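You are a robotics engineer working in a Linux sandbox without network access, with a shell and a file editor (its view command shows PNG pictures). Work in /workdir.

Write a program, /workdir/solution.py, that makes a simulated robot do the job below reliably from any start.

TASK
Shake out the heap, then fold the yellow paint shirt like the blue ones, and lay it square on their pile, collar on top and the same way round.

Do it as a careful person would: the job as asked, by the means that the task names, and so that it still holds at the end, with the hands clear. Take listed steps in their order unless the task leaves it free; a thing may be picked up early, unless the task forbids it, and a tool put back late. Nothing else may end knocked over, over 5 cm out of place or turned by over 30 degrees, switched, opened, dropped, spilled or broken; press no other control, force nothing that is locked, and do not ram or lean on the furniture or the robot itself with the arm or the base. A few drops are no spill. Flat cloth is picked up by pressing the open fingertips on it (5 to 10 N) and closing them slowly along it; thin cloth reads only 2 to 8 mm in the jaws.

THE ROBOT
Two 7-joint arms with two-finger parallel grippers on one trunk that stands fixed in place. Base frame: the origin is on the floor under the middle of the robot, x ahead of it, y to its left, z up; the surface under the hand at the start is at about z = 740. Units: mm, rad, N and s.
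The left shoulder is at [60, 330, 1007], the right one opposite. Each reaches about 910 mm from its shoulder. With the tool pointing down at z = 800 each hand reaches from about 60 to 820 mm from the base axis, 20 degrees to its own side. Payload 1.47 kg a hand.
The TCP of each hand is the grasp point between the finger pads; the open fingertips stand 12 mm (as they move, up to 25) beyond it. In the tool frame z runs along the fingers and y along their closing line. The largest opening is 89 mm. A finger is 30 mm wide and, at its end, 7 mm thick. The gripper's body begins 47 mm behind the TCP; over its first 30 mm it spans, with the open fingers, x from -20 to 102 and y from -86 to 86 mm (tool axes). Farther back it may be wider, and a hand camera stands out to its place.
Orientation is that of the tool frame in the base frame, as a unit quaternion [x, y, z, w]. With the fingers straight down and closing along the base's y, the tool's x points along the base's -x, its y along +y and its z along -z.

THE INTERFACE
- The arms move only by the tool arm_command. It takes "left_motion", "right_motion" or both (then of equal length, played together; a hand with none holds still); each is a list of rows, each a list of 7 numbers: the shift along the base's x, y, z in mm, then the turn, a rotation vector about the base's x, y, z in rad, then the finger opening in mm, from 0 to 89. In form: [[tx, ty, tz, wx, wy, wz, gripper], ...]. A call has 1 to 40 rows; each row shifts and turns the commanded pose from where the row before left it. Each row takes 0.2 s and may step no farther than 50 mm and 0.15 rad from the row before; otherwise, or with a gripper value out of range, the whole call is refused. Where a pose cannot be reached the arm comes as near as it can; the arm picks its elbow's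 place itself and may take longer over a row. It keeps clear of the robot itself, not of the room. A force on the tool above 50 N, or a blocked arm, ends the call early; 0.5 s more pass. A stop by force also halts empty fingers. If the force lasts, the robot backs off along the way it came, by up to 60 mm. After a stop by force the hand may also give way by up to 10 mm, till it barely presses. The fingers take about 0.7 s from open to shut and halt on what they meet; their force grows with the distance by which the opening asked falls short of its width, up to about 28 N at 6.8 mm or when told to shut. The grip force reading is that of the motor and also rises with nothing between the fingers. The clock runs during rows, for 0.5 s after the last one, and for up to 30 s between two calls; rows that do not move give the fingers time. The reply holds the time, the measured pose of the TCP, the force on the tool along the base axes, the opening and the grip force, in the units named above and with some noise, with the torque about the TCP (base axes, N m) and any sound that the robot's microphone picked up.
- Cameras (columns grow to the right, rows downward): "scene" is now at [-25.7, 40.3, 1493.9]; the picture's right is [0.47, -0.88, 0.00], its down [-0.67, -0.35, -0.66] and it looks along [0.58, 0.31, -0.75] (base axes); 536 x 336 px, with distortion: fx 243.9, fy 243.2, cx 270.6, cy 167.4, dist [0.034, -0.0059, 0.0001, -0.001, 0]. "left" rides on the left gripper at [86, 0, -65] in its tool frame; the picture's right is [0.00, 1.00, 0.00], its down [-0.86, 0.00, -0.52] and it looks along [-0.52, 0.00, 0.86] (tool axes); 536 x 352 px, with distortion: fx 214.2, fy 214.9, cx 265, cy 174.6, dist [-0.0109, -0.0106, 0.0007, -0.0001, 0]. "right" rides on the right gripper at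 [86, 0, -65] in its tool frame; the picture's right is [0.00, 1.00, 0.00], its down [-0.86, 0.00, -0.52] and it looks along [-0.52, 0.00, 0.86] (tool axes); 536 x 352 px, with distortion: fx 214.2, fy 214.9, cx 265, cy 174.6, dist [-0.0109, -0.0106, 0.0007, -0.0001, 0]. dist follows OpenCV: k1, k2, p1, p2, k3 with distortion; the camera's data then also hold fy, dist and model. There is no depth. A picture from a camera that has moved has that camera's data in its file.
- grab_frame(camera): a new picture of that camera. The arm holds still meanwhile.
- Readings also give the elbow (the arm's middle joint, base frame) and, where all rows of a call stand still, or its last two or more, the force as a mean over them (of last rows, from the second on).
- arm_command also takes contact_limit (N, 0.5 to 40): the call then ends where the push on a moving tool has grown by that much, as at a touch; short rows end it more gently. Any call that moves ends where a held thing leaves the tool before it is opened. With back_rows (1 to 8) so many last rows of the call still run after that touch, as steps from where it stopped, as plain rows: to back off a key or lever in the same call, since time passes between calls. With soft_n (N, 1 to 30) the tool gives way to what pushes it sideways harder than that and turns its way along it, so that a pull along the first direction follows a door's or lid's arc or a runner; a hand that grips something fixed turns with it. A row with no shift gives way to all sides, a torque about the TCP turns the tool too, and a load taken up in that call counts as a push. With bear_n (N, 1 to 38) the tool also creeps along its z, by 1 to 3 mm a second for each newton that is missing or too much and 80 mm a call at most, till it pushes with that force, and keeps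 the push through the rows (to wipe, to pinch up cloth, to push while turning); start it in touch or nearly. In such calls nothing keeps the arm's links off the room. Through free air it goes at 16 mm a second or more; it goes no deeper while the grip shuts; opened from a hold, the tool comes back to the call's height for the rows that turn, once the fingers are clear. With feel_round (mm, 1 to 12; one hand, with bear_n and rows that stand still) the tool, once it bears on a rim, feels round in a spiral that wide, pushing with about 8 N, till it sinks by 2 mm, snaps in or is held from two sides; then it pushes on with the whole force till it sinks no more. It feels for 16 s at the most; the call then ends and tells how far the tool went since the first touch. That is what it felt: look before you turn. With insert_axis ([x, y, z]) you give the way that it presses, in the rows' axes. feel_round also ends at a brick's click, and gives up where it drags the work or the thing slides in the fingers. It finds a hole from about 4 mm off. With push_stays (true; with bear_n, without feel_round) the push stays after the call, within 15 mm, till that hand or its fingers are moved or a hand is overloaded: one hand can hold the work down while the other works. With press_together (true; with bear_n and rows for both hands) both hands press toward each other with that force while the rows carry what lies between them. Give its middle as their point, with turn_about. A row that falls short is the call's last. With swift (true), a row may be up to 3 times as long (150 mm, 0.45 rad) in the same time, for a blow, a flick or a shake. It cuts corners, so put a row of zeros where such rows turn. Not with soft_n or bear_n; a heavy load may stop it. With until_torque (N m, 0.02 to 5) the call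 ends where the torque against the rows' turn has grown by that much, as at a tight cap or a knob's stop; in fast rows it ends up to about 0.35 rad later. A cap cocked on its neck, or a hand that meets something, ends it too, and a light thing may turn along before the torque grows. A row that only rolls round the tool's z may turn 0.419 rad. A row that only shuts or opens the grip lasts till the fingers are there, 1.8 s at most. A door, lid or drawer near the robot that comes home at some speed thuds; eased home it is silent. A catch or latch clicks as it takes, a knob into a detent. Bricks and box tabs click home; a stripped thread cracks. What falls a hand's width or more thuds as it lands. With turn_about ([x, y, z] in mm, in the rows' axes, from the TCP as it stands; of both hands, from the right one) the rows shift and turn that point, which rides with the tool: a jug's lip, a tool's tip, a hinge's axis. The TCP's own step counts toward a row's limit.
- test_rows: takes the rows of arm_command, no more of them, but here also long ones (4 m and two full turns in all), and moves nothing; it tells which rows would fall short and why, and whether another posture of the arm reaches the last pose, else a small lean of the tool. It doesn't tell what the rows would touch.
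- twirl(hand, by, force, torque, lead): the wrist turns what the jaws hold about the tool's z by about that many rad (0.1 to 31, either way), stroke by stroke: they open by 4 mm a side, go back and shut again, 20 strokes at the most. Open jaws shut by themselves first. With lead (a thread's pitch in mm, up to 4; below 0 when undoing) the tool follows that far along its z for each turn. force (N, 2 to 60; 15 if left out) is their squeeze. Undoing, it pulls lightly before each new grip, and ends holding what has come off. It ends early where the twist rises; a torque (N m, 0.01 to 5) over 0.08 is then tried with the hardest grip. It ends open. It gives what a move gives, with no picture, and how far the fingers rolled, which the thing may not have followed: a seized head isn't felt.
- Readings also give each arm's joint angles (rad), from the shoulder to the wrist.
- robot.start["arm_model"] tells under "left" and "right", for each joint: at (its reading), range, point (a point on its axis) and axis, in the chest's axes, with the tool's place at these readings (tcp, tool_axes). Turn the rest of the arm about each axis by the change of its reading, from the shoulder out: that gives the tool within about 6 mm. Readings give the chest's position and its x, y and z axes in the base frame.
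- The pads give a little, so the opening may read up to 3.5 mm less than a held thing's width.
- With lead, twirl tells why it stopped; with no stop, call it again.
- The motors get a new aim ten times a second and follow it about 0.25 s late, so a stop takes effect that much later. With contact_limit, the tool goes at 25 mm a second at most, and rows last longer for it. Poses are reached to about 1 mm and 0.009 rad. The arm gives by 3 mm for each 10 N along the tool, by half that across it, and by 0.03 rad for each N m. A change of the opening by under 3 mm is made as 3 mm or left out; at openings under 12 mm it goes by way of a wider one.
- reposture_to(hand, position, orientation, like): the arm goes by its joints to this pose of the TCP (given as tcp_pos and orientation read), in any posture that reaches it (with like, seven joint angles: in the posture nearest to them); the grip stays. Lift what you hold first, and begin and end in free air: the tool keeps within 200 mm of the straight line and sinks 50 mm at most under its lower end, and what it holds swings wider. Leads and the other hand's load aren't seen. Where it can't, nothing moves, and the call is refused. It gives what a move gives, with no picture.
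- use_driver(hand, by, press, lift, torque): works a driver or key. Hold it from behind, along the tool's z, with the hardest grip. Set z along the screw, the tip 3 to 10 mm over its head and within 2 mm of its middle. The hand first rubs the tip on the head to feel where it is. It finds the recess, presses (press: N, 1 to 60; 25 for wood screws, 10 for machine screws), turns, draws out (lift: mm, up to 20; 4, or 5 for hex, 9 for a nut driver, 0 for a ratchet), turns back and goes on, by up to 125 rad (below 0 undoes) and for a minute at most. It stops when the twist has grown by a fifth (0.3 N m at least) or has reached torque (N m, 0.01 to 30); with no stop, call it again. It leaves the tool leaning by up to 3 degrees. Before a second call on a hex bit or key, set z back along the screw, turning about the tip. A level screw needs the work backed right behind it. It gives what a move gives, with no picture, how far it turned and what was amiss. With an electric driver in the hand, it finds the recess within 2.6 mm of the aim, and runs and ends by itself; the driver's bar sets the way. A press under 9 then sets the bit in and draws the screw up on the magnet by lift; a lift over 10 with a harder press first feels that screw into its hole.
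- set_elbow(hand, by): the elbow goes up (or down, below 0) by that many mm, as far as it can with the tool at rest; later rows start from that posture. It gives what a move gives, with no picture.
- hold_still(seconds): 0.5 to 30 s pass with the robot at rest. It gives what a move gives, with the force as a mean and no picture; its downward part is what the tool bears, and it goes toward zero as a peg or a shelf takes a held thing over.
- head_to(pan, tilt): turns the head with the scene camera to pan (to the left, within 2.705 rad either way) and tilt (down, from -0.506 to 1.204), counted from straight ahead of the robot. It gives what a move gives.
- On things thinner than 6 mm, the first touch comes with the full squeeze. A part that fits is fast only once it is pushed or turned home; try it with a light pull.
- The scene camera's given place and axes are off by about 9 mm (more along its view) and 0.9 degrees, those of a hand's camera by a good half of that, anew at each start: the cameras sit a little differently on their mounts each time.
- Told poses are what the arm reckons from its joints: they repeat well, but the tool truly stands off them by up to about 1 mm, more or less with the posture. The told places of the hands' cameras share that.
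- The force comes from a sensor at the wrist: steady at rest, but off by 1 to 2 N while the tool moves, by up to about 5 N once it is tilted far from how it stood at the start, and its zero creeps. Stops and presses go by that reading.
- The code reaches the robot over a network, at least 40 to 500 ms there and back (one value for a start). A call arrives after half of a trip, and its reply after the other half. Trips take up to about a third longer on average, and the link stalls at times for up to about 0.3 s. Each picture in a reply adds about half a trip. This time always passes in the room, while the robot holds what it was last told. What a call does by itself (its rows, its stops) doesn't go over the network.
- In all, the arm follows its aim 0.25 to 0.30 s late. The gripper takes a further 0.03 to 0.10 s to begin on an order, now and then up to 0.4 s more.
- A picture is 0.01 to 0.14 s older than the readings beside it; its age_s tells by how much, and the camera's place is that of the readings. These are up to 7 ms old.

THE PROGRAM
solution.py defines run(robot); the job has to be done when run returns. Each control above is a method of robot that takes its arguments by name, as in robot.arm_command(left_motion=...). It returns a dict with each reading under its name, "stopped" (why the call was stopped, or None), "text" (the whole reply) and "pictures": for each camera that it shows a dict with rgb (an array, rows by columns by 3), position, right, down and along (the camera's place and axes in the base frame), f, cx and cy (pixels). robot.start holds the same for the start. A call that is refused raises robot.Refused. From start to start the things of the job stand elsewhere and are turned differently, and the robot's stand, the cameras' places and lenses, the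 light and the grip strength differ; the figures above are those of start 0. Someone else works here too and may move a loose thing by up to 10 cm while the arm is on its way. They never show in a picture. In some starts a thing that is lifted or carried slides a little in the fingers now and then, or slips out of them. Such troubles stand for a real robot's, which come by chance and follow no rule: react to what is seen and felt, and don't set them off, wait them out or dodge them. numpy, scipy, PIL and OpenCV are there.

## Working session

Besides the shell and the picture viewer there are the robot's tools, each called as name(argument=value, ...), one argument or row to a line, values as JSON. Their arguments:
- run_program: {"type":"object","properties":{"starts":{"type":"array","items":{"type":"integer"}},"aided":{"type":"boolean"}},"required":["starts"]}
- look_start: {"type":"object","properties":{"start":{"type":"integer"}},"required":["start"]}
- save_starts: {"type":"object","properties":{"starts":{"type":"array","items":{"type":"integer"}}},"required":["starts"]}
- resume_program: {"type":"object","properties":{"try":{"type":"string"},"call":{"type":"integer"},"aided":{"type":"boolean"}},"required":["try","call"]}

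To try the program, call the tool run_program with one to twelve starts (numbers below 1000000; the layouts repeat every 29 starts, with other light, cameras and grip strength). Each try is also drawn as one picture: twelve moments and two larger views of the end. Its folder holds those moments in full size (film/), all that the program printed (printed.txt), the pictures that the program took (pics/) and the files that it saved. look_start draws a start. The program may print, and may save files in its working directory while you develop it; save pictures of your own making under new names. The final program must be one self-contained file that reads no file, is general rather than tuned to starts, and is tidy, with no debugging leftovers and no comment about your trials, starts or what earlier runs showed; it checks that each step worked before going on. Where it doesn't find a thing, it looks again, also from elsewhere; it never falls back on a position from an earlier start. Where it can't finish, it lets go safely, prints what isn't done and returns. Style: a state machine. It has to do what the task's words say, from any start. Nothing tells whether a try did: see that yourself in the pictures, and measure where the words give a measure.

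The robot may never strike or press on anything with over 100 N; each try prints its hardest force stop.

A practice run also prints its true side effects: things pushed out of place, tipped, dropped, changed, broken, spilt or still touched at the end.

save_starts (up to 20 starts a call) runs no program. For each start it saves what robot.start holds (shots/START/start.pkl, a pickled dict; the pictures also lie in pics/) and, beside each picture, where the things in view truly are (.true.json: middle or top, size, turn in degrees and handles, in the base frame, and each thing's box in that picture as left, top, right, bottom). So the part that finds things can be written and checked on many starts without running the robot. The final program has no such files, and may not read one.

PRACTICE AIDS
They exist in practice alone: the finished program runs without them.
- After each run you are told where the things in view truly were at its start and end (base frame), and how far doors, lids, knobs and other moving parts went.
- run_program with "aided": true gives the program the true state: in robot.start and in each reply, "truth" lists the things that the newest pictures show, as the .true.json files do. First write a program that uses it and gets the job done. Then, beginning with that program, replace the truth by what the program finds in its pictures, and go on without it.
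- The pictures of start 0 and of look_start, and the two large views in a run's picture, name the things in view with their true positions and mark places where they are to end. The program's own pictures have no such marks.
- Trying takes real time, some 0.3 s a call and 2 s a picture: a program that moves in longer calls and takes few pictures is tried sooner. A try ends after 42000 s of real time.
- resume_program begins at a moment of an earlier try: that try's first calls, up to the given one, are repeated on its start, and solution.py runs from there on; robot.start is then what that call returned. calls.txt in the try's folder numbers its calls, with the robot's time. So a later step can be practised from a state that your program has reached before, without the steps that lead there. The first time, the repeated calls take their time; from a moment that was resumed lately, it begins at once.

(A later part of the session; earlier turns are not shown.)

View /workdir/dev/v.png

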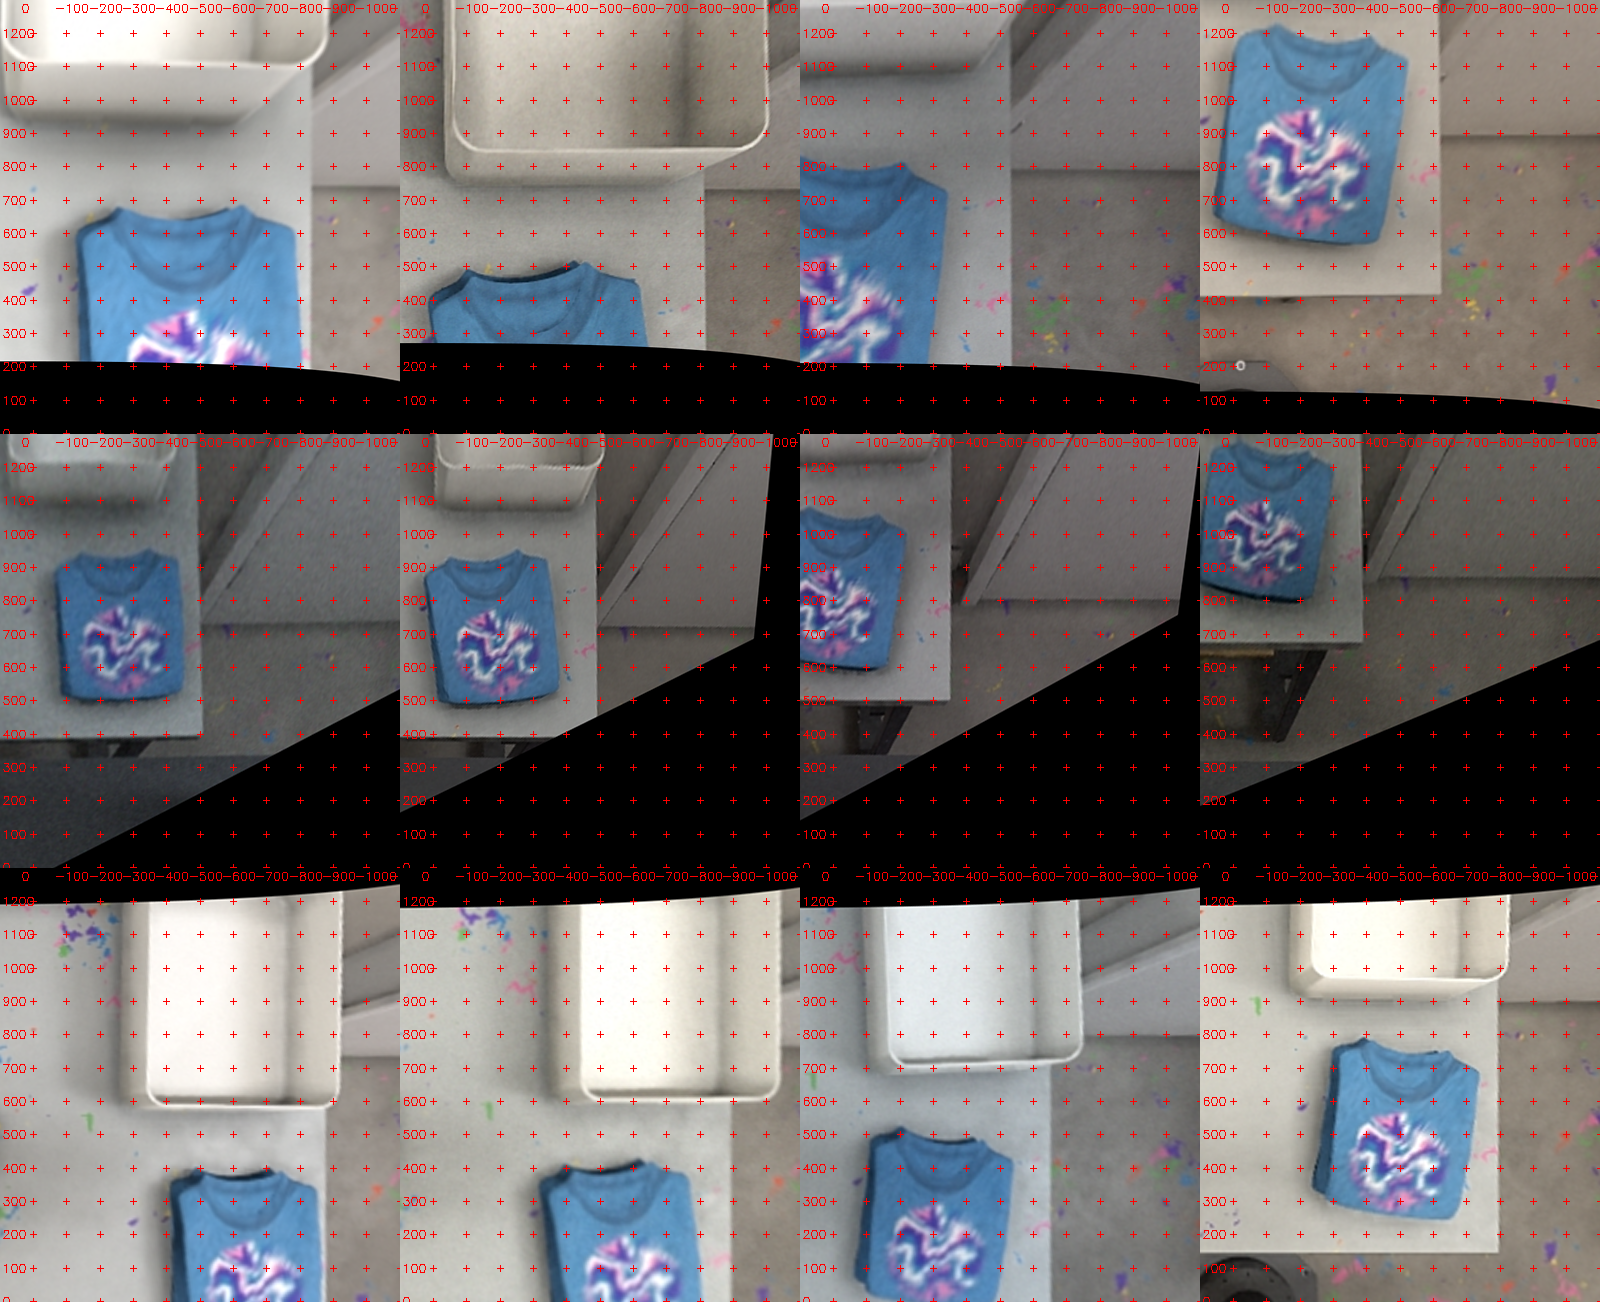

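```bash
cd /workdir && wc -l solution.py && ls dev runs
```

```text
846 solution.py
dev:
__pycache__
a.py
devlog.py
dry.py
dry2.py
exp3.py
exp4.py
fit.py
fittest.py
flapstat.py
geo.py
kin.py
lib.py
m_left_0.png
m_left_12.png
m_left_24.png
m_right_0.png
m_right_12.png
m_right_24.png
m_scene_0.png
m_scene_12.png
m_scene_24.png
mont.py
pertest.py
synth.py
tops.py
v.png
variants.py
vis.py
why.py

runs:
002_start1
004_start0
005_start0
005_start2
005_start24
005_start6
006_start0
006_start1
006_start11
006_start13
006_start17
006_start2
006_start24
006_start3
006_start4
006_start6
006_start7
006_start9
007_start0
007_start1
007_start11
007_start13
007_start14
007_start17
007_start24
007_start3
007_start4
007_start6
007_start7
007_start9
```

```bash
cd /workdir && sed -n 1,520p solution.py
```

```text
"""Shake out the yellow shirt, fold it like the blue ones and lay it on their pile."""
import cv2
import numpy as np
from scipy.spatial import cKDTree
from scipy.spatial.transform import Rotation

LEFT, RIGHT = "left", "right"
HANDS = (LEFT, RIGHT)
TABLE = 740.0
PILE_TOP = TABLE + 42
rad = np.radians
V = dict(end=1, depth=42, gape=68, cant=6, swing=70, hold=0)  #DEV
note = lambda *a, **k: None  #DEV


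# ---------------------------------------------------------------- plane geometry

def unit(heading):
    return np.array([np.cos(heading), np.sin(heading)])


def heading_of(vector):
    return float(np.arctan2(vector[1], vector[0]))


def wrap(angle, about=0.0, period=2 * np.pi):
    return about + (angle - about + period / 2) % period - period / 2


def length(vector):
    return float(np.linalg.norm(vector))


def axes(heading):
    """Columns: to the right of the heading (u), and along it (v)."""
    c, s = np.cos(heading), np.sin(heading)
    return np.stack([np.stack([s, c], -1), np.stack([-c, s], -1)], -2)


class Frame:
    """A place and a heading on the table."""

    def __init__(self, origin, heading):
        self.origin, self.heading = np.array(origin, float), float(heading)
        self.u, self.v = axes(self.heading).T

    def place(self, *uv):
        return self.origin + np.squeeze(np.array(uv, float)) @ axes(self.heading).T

    def local(self, xy):
        return (np.asarray(xy, float) - self.origin) @ axes(self.heading)


# ---------------------------------------------------------------- pictures as maps of the table

CELL = 2.0
MAP_ORIGIN = np.array([80.0, -350.0])
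GRID_X, GRID_Y = np.meshgrid(np.arange(MAP_ORIGIN[0], 1000, CELL), np.arange(MAP_ORIGIN[1], 950, CELL), indexing="ij")


def to_cell(xy):
    """Column and row in the map."""
    return ((np.asarray(xy, float) - MAP_ORIGIN) / CELL)[..., ::-1]


def from_cell(cell):
    return MAP_ORIGIN + np.asarray(cell, float)[..., ::-1] * CELL


def disc(radius):
    n = 2 * int(round(radius / CELL)) + 1
    return cv2.getStructuringElement(cv2.MORPH_ELLIPSE, (n, n))


def morph(mask, operation, radius):
    return cv2.morphologyEx(mask.astype(np.uint8), operation, disc(radius)) > 0


def largest(mask):
    count, labels, stats, _ = cv2.connectedComponentsWithStats(mask.astype(np.uint8), connectivity=4)
    return labels == 1 + np.argmax(stats[1:, cv2.CC_STAT_AREA]) if count > 1 else np.zeros(mask.shape, bool)


def contour(mask):
    return max(cv2.findContours(mask.astype(np.uint8), cv2.RETR_EXTERNAL, cv2.CHAIN_APPROX_NONE)[0], key=len)


def filled(cells):
    return cv2.fillPoly(np.zeros(GRID_X.shape, np.uint8), [cells], 1) > 0


def area(mask):
    return float(mask.sum()) * CELL ** 2


def points(mask, every=1):
    part = np.s_[::every, ::every]
    return np.c_[GRID_X[part][mask[part]], GRID_Y[part][mask[part]]]


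def resample(polygon, step):
    closed = np.vstack([polygon, polygon[:1]])
    run = np.r_[0, np.cumsum(np.linalg.norm(np.diff(closed, axis=0), axis=1))]
    at = np.arange(step / 2, run[-1], step)
    return np.c_[np.interp(at, run, closed[:, 0]), np.interp(at, run, closed[:, 1])]


def outward_normals(curve, span):
    along = np.roll(curve, -span, 0) - np.roll(curve, span, 0)
    normals = np.c_[along[:, 1], -along[:, 0]] / (np.linalg.norm(along, axis=1)[:, None] + 1e-9)
    return normals * np.sign(np.sum(normals * (curve - curve.mean(0))))


class TopView:
    """A picture projected onto a level plane, with its colours balanced on the grey table."""

    def __init__(self, picture, height):
        ray = np.stack([GRID_X, GRID_Y, np.full_like(GRID_X, height)], -1) - picture["position"]
        depth = np.maximum(ray @ picture["along"], 1e-3)
        x, y = ray @ picture["right"] / depth, ray @ picture["down"] / depth
        k1, k2, p1, p2, k3 = picture.get("dist", [0] * 5)
        r2 = np.minimum(x * x + y * y, 3.2)
        gain = 1 + r2 * (k1 + r2 * (k2 + r2 * k3))
        col = picture["f"] * (x * gain + 2 * p1 * x * y + p2 * (r2 + 2 * x * x)) + picture["cx"]
        row = picture.get("fy", picture["f"]) * (y * gain + p1 * (r2 + 2 * y * y) + 2 * p2 * x * y) + picture["cy"]
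        rows, cols = picture["rgb"].shape[:2]
        self.seen = (r2 < 3.2) & (col > 0) & (col < cols - 1) & (row > 0) & (row < rows - 1)
        col, row = (np.where(self.seen, a, -9).astype(np.float32) for a in (col, row))
        self.rgb = cv2.remap(np.ascontiguousarray(picture["rgb"]), col, row, cv2.INTER_LINEAR)
        colour = self.rgb.astype(np.float32) + 1
        high, low = colour.max(-1), colour.min(-1)
        grey = self.seen & (high > 70) & (high < 253) & (low > 0.72 * high)
        colour /= np.median(colour[grey], axis=0) if grey.sum() > 500 else 170.0
        r, g, b = np.moveaxis(colour, -1, 0)
        self.light = colour.mean(-1)
        self.yellow = self.seen & (b < 0.66 * g) & (g > 0.76 * r) & (g < 1.08 * r) & (g > 0.13)
        self.purple = self.seen & (b > 1.12 * g) & (r > 0.95 * g) & (b > 0.2)
        self.blue = self.seen & (b > 1.45 * r) & (g > 1.15 * r) & (b > 0.12)


def find_front_edge(picture):
    """The x of the table's near edge: the first step in brightness on the way toward the robot."""
    view = TopView(picture, TABLE)
    x, y = picture["position"][:2]
    band = np.abs(GRID_Y[0] - y) < 170
    usable = (view.seen & ~morph(view.yellow, cv2.MORPH_DILATE, 8))[:, band]
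    light = np.log(cv2.blur(view.light, (5, 1))[:, band])
    for row in range(int(to_cell([x - 80, y])[1]), 3, -1):
        both = usable[row - 3] & usable[row + 3]
        if both.sum() > 40 and abs(np.median((light[row + 3] - light[row - 3])[both])) > 0.12:
            return float(GRID_X[row - 2, 0])
    return None


def find_pile(picture):
    """The middle of the blue pile, headed toward its collars."""
    footprint, ink = np.ones(GRID_X.shape, bool), None
    for height in (TABLE + 6, PILE_TOP - 3):
        view = TopView(picture, height)
        blue = largest(morph(morph(view.blue, cv2.MORPH_OPEN, 4), cv2.MORPH_CLOSE, 8))
        if area(blue) < 12000:
            return None
        hull = filled(cv2.convexHull(contour(blue)))
        if (morph(hull, cv2.MORPH_DILATE, 4) & ~view.seen).any():
            return None
        footprint &= hull
        ink = view.purple & hull
    if area(ink) < 500 or not 30000 < area(footprint) < 60000:
        return None
    middle, _, turn = cv2.minAreaRect(points(footprint).astype(np.float32))
    return Frame(middle, wrap(rad(turn), heading_of(middle - points(ink).mean(0)), np.pi / 2))


# ---------------------------------------------------------------- the shirt

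# Outline of the flat shirt: u across from its middle, v up from the hem.
HEM_CORNER, ARMPIT, CUFF, SLEEVE_TIP, NECK_POINT = np.array([(145., 0), (159, 252), (200, 237), (253, 318), (57, 428)])
HALF_PATTERN = np.array([(0, 0), HEM_CORNER, ARMPIT, CUFF, SLEEVE_TIP, (135, 383), NECK_POINT, (30, 419), (0, 416)])
PATTERN = np.vstack([HALF_PATTERN, HALF_PATTERN[-2:0:-1] * [-1, 1]])
RIM = resample(PATTERN, 12)
RIM_NORMALS = outward_normals(RIM, 1)
RIM_WEIGHTS = 1 + 1.5 * (np.linalg.norm(np.abs(RIM) - CUFF, axis=1) < 70)
PATTERN_CORNERS = [(HEM_CORNER, 135), (CUFF, 107), (SLEEVE_TIP, 197), (NECK_POINT, 262)]
PATTERN_MARGIN = np.array([350, 90])
OFF_PATTERN = CELL * cv2.distanceTransform(
    cv2.fillPoly(np.ones((300, 350), np.uint8), [np.round((PATTERN + PATTERN_MARGIN) / CELL).astype(np.int32)], 0),
    cv2.DIST_L2, 3)
HEM_GRIP = np.array([123.0, 18.0])
SLEEVE_GRIP = np.array([222.0, 312.0])


class Corner:
    def __init__(self, place, inward, bluntness):
        self.place, self.inward, self.bluntness = place, inward / length(inward), bluntness

    def inside(self, depth):
        return self.place + depth * self.inward


class Shirt:
    """The yellow shirt's silhouette in one picture."""

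    def __init__(self, picture, height=TABLE + 5):
        view = self.view = TopView(picture, height)
        cloth = morph(morph(view.yellow, cv2.MORPH_CLOSE, 3), cv2.MORPH_OPEN, 5)
        cloth &= largest(morph(cloth, cv2.MORPH_DILATE, 10))
        self.found = area(cloth) > 6000
        if not self.found:
            return
        hull = filled(cv2.convexHull(cv2.findNonZero(cloth.astype(np.uint8))))
        ink = morph(morph((view.purple | view.blue) & hull & ~cloth, cv2.MORPH_CLOSE, 8), cv2.MORPH_OPEN, 10)
        self.mask = filled(contour(largest(morph(cloth | ink, cv2.MORPH_CLOSE, 5))))
        self.area = area(self.mask)
        self.print_area = area(view.purple & morph(self.mask, cv2.MORPH_ERODE, 10))
        self.edge = resample(from_cell(contour(self.mask)[:, 0]), 4)
        self.corners = self.find_corners()

    def find_corners(self, radius=45):
        """Convex corners of the silhouette, the sharpest first."""
        kernel = disc(radius).astype(np.float32) / disc(radius).sum()
        col, row = np.round(to_cell(self.edge)).astype(int).T
        share, x, y = (cv2.filter2D((self.mask * a).astype(np.float32), -1, kernel)[row, col] for a in (1, GRID_X, GRID_Y))
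        corners = []
        for i in np.argsort(share):
            sharpest_here = share[i] <= share[np.arange(i - 4, i + 5) % len(share)].min()
            if share[i] < 0.43 and sharpest_here and all(length(self.edge[i] - c.place) > radius for c in corners):
                corners.append(Corner(self.edge[i], np.array([x[i], y[i]]) / share[i] - self.edge[i], float(share[i])))
        return corners

    def fit_pattern(self):
        """Lay the flat pattern on the silhouette: its frame, a score to 1, and each rim point's misfit."""
        normal_weight = 30.0
        tree = cKDTree(np.c_[self.edge, normal_weight * outward_normals(self.edge, 3)])
        body = points(self.mask, 6)
        poses = []
        for corner in self.corners[:9]:
            for uv, bisector in PATTERN_CORNERS:
                for side in (1, -1):
                    for turn in (-0.25, 0, 0.25):
                        heading = heading_of(corner.inward) - side * rad(bisector - 90) + turn
                        poses.append([*(corner.place - axes(heading) @ (uv * [side, 1])), heading])
        poses = np.array(poses or [[*body.mean(0), 0]])
        for width in (28, 24, 20, 16, 14, 12, 12, 12, None):
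            turns = axes(poses[:, 2])
            rim = poses[:, None, :2] + np.einsum("nij,kj->nki", turns, RIM)
            normals = np.einsum("nij,kj->nki", turns, RIM_NORMALS)
            misfit, nearest = tree.query(np.concatenate([rim, normal_weight * normals], -1), distance_upper_bound=70)
            misfit, nearest = np.minimum(misfit, 100), np.minimum(nearest, len(self.edge) - 1)
            if width is None:
                break
            weight = RIM_WEIGHTS * np.exp(-0.5 * (misfit / width) ** 2)
            middle = rim.mean(1)
            arm = (rim - middle[:, None]) / 200
            slope = np.dstack([normals, arm[..., 0] * normals[..., 1] - arm[..., 1] * normals[..., 0]])
            gap = ((self.edge[nearest] - rim) * normals).sum(-1)
            step = np.linalg.solve(np.einsum("nk,nki,nkj->nij", weight, slope, slope) + np.eye(3),
                                   np.einsum("nk,nki,nk->ni", weight, slope, gap)[..., None])[..., 0]
            poses[:, 2] += step[:, 2] / 200
            poses[:, :2] = middle + step[:, :2] - axes(poses[:, 2]) @ RIM.mean(0)
        inside = np.einsum("nki,nij->nkj", body[None] - poses[:, None, :2], turns)
        col, row = np.moveaxis(np.round((inside + PATTERN_MARGIN) / CELL).astype(int), -1, 0)
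        off = OFF_PATTERN[np.clip(row, 0, 299), np.clip(col, 0, 349)]
        scores = np.average(np.exp(-0.5 * (misfit / 13) ** 2), 1, RIM_WEIGHTS) - 0.7 * np.clip((off - 8) / 30, 0, 1).mean(1)
        best = int(np.argmax(scores))
        return Frame(poses[best, :2], wrap(poses[best, 2], rad(90))), float(scores[best]), misfit[best]

    def nearest_edge(self, xy):
        return self.edge[np.argmin(np.linalg.norm(self.edge - xy, axis=1))]

    def span(self, frame, axis, at, band=12):
        """Where the silhouette begins and ends along one axis of a frame, at a value of the other."""
        uv = frame.local(self.edge)
        values = uv[np.abs(uv[:, 1 - axis] - at) < band, axis]
        return (values.min(), values.max()) if len(values) else (0.0, 0.0)

    def box(self, heading):
        """The silhouette's middle line near a heading: a frame at its lower end, its width and its length."""
        frame = Frame(self.edge.mean(0), heading)
        for _ in range(3):
            v = frame.local(self.edge)[:, 1]
            levels = np.linspace(v.min() + 30, v.max() - 55, 15)
            spans = np.array([self.span(frame, 0, level, 5) for level in levels])
            slope, shift = np.polyfit(levels, spans.mean(1), 1)
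            frame = Frame(frame.place(shift, 0), frame.heading - np.arctan(slope))
        start = np.median([self.span(frame, 1, u, 5)[0] for u in range(-50, 51, 10)])
        return Frame(frame.place(0, start), frame.heading), float(np.median(np.ptp(spans, axis=1))), \
            float(frame.local(self.edge)[:, 1].max() - start)


# ---------------------------------------------------------------- the arms

SHOULDER = {LEFT: np.array([60.0, 330.0, 1007.0]), RIGHT: np.array([60.0, -330.0, 1007.0])}
TIP = 24.0  # the shut fingertips stand this far beyond the TCP
EASY_STRETCH, FULL_STRETCH = 618.0, 628.0  # from the shoulder to the wrist
GAPE = 46.0


class Interrupted(Exception):
    """A step did not go as planned."""


def tool_turn(spin, lean):
    return Rotation.from_rotvec([lean[1], -lean[0], 0]) * Rotation.from_euler("z", spin) * Rotation.from_euler("x", np.pi)


def bearing(hand, xy):
    return heading_of(np.asarray(xy)[:2] - SHOULDER[hand][:2])


def stretch(hand, tip, lean):
    tilt = length(lean)
    along = np.r_[np.sinc(tilt / np.pi) * np.asarray(lean), -np.cos(tilt)]
    wrist = np.asarray(tip) - (247 + TIP) * along - SHOULDER[hand]
    return float(np.hypot(length(wrist - (wrist @ along) * along) - 76, wrist @ along))


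def least_lean(hand, tip, wanted=(0, 0), limit=EASY_STRETCH):
    """The lean of the fingers nearest to a wanted one with which the arm reaches a point."""
    leans = [wanted + tilt * unit(bearing(hand, tip)) for tilt in rad(np.arange(0, 80, 2))]
    return min(leans, key=lambda lean: max(stretch(hand, tip, lean), limit))


class Pose:
    """A hand's fingertip point, the heading of its camera side, the lean of its fingers and their opening."""

    def __init__(self, hand, tip, spin, opening, lean=None):
        self.hand, self.tip, self.spin, self.opening = hand, np.array(tip, float), float(spin), float(opening)
        self.lean = least_lean(hand, self.tip) if lean is None else np.array(lean, float)
        self.turn = tool_turn(self.spin, self.lean)
        self.tcp = self.tip - TIP * self.turn.as_matrix()[:, 2]

    def to(self, xy, height, spin=None, opening=None, lean=None):
        """This hand at another place; the height counts from the table."""
        return Pose(self.hand, [*xy[:2], TABLE + height], self.spin if spin is None else spin,
                    self.opening if opening is None else opening, lean)

    def shifted(self, x=0.0, y=0.0, z=0.0, opening=None):
        tip = self.tip + [x, y, z]
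        lean = self.lean if stretch(self.hand, tip, self.lean) < FULL_STRETCH + 6 else None
        return Pose(self.hand, tip, self.spin, self.opening if opening is None else opening, lean)

    def toward(self, other, share):
        mix = lambda a, b: a + (b - a) * share
        return Pose(self.hand, mix(self.tip, other.tip), mix(self.spin, other.spin), other.opening, mix(self.lean, other.lean))

    def row_to(self, other):
        return np.r_[other.tcp - self.tcp, (other.turn * self.turn.inv()).as_rotvec(), other.opening]


class Grasp:
    """A pinch at a point, with the fold it raises along a heading.

    Where an inward direction is given, the inner finger stays put and the outer one sweeps the cloth's edge up to it.
    """

    def __init__(self, hand, xy, ridge, inward=None, turn=0.0, gape=GAPE, thickness=4.0, cant=0.0):
        self.hand, self.pose = hand, None
        outward = bearing(hand, xy)
        wanted = wrap(ridge, outward - turn / 2, np.pi)
        for share in (0, 0.25, 0.5, 0.75, 1):
            spin = wanted + share * wrap(outward - wanted, 0, np.pi)
            ahead, across = unit(wrap(spin, outward, np.pi)), unit(spin + np.pi / 2)
            self.sweep = np.zeros(2) if inward is None else across * (across @ inward)
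            for tilt in rad(np.arange(0, 37, 3)):
                start = xy + min(10, 50 * tilt) * ahead - self.sweep * gape / 2
                tip = [*start, TABLE + thickness + 3 + 15 * np.sin(tilt) + gape / 2 * np.sin(cant)]
                lean = tilt * ahead + cant * self.sweep
                if stretch(hand, tip, lean) <= FULL_STRETCH:
                    self.pose, self.effort = Pose(hand, tip, spin, gape, lean), tilt + share
                    return


class Pair:
    """Both hands side by side on one edge of the folded cloth, leaning away from each other."""

    def __init__(self, middle, across, half, inward, gape=GAPE, cant=0.0, thickness=6.0):
        self.half, self.grasps, self.tilt = half, [], {}
        for hand, side, tilts in ((LEFT, 1, [-16]), (RIGHT, -1, range(22, 41, 3))):
            for tilt in rad(tilts):
                height = thickness + 3 + 15 * abs(np.sin(tilt)) + gape / 2 * np.sin(cant)
                tip = [*(middle + side * half * unit(across) - inward * gape / 2), TABLE + height]
                lean = tilt * unit(across) + cant * inward
                if stretch(hand, tip, lean) <= FULL_STRETCH:
                    break
            grasp = Grasp(hand, middle, across)
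            grasp.pose, grasp.sweep = Pose(hand, tip, wrap(across, rad(45)), gape, least_lean(hand, tip, lean, FULL_STRETCH)), inward
            self.grasps.append(grasp)

    def at(self, middle, across, height, roll=0.0, tilts=(-16, 22)):
        """The shut hands elsewhere; roll leans the fingers to the left of the line from the right hand to the left."""
        poses = []
        for hand, side, tilt in zip(HANDS, (1, -1), rad(tilts)):
            tip = [*(middle + side * self.half * unit(across)), TABLE + height]
            lean = tilt * unit(across) + roll * unit(across + np.pi / 2)
            poses.append(Pose(hand, tip, wrap(across, rad(45)), 0, least_lean(hand, tip, lean, FULL_STRETCH)))
        return poses


def hands_clear(left, right):
    """Whether two poses keep the grippers apart and the arms uncrossed."""
    apart = left.tip[:2] - right.tip[:2]
    return length(apart) > 232 and -25 < np.degrees(wrap(heading_of(apart), rad(90))) < 205


class Arms:
    """Turns poses into rows, and keeps track of where the hands were sent."""

    def __init__(self, robot):
        self.robot, self.reading, self.pose = robot, robot.start, {}
        for hand, way in ((LEFT, 1), (RIGHT, -1)):
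            wrist = way * self.reading[hand + "_joint angles"][6]
            self.measure(hand, bearing(hand, self.reading[hand + "_tcp_pos"]) + wrist, self.reading[hand + "_width"])

    def measure(self, hand, spin_near, opening):
        turn = Rotation.from_quat(self.reading[hand + "_orientation"])
        along = turn.as_matrix()[:, 2]
        lean = along[:2] / np.sinc(np.arccos(np.clip(-along[2], -1, 1)) / np.pi)
        spin = heading_of((Rotation.from_rotvec([-lean[1], lean[0], 0]) * turn).as_matrix()[:, 0])
        tip = np.array(self.reading[hand + "_tcp_pos"]) + TIP * along
        self.pose[hand] = Pose(hand, tip, wrap(spin, spin_near), min(opening, 89), lean)

    def move(self, *stations, **options):
        """Pass through stations, each a tuple of poses and, last, the longest step in mm on the way there."""
        hands = [hand for hand in HANDS if any(p.hand == hand for *poses, _ in stations for p in poses)]
        path = [{hand: self.pose[hand] for hand in hands}]
        for *poses, step in stations:
            start = path[-1]
            goal = {**start, **{p.hand: p for p in poses}}
            count = 1
            while True:
                part = [{h: start[h].toward(goal[h], k / count) for h in hands} for k in range(count + 1)]
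                rows = np.array([a[h].row_to(b[h]) for a, b in zip(part, part[1:]) for h in hands])
                if np.linalg.norm(rows[:, :3], axis=1).max() <= step and \
                        np.linalg.norm(rows[:, 3:6], axis=1).max() <= (0.38 if step > 48 else 0.14):
                    break
                count += 1
            path += part[1:]
        if any(step > 48 for *_, step in stations):
            options["swift"] = True
        for first in range(0, len(path) - 1, 40):
            part = path[first:first + 41]
            motions = {h + "_motion": [a[h].row_to(b[h]).tolist() for a, b in zip(part, part[1:])] for h in hands}
            self.reading = self.robot.arm_command(**motions, **options)
            stopped = self.reading["stopped"]
            for hand in hands:
                goal = self.pose[hand] = part[-1][hand]
                settled = length(motions[hand + "_motion"][-1][:3]) < 25
                astray = length(goal.tcp - self.reading[hand + "_tcp_pos"]) > 15
                if stopped or settled or astray:
                    self.measure(hand, goal.spin, goal.opening)
            if stopped and "contact_limit" not in options:
                raise Interrupted(stopped)
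            if stopped:
                return

    def holds(self, hand):
        return 0.8 < self.reading[hand + "_width"] < 25

    def require_hold(self, *hands):
        if not all(self.holds(hand) for hand in hands):
            raise Interrupted("the cloth is not in the fingers")

    def pinch(self, *grasps):
        """Press the open fingertips on the cloth and close them slowly along it."""
        above = lambda z: [g.pose.shifted(z=z) for g in grasps]
        self.move((*above(100), 110), (*above(22), 80), (*above(0), 24))
        start = [self.pose[g.hand] for g in grasps]
        stations = [(*start, 48)] * 4
        for share in (0.75, 0.52, 0.32, 0, 0):
            nudge = 0.3 * (len(stations) % 2)
            stations.append((*[p.shifted(*(g.sweep * (p.opening * (1 - share) - 4) / 2 + nudge), opening=p.opening * share)
                               for p, g in zip(start, grasps)], 48))
        self.move(*stations, bear_n=7)
        for g in grasps:
            self.pose[g.hand] = self.pose[g.hand].shifted(z=-3)
        self.require_hold(*[g.hand for g in grasps])

    def letting_go(self):
        """The stations that open the shut hands and lift both clear."""
        shut = [p for p in self.pose.values() if p.opening < 10]
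        low = [p for p in self.pose.values() if p.tip[2] < TABLE + 170]
        opened = [p.shifted(opening=30) for p in shut]
        return [(*opened, 48)] * (2 if shut else 0) + [(*[p.shifted(z=40, opening=44) for p in low], 48),
                                                       (*[p.shifted(z=130, opening=44) for p in low], 100)] * bool(low)


# ---------------------------------------------------------------- the job

class Job:
    """A state machine: each state does one step, checks it and returns the next state."""

    def __init__(self, robot):
        self.robot, self.arms = robot, Arms(robot)
        self.pile = self.front = self.shirt = self.frame = None
        self.lifts = 0

    def run(self):
        state = self.survey
        while state:
            note(state.__name__)  #DEV
            try:
                state = state()
            except Interrupted as reason:
                note("interrupted", reason)  #DEV
                state = self.recover

    # -- looking

    def look(self, xy, height):
        """Let go, park the right hand and take a picture from above a point with the left one."""
        left, right = self.arms.pose[LEFT], self.arms.pose[RIGHT]
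        eye = left.to(np.asarray(xy) - [50, 0], height, spin=0, opening=89, lean=[rad(18), 0])
        parked = right.to([390, -170], 270, spin=rad(50), opening=GAPE)
        self.arms.move(*self.arms.letting_go(), (eye, parked, 120), (eye, parked, 120))
        return self.robot.grab_frame(camera=LEFT)["pictures"][LEFT]

    def look_at_shirt(self, xy, height, level=TABLE + 5):
        for dx, dy, dz in ((0, 0, 0), (40, -120, 20), (0, 150, 20)):
            self.picture = self.look(np.asarray(xy) + [dx, dy], height + dz)
            self.shirt = Shirt(self.picture, level)
```

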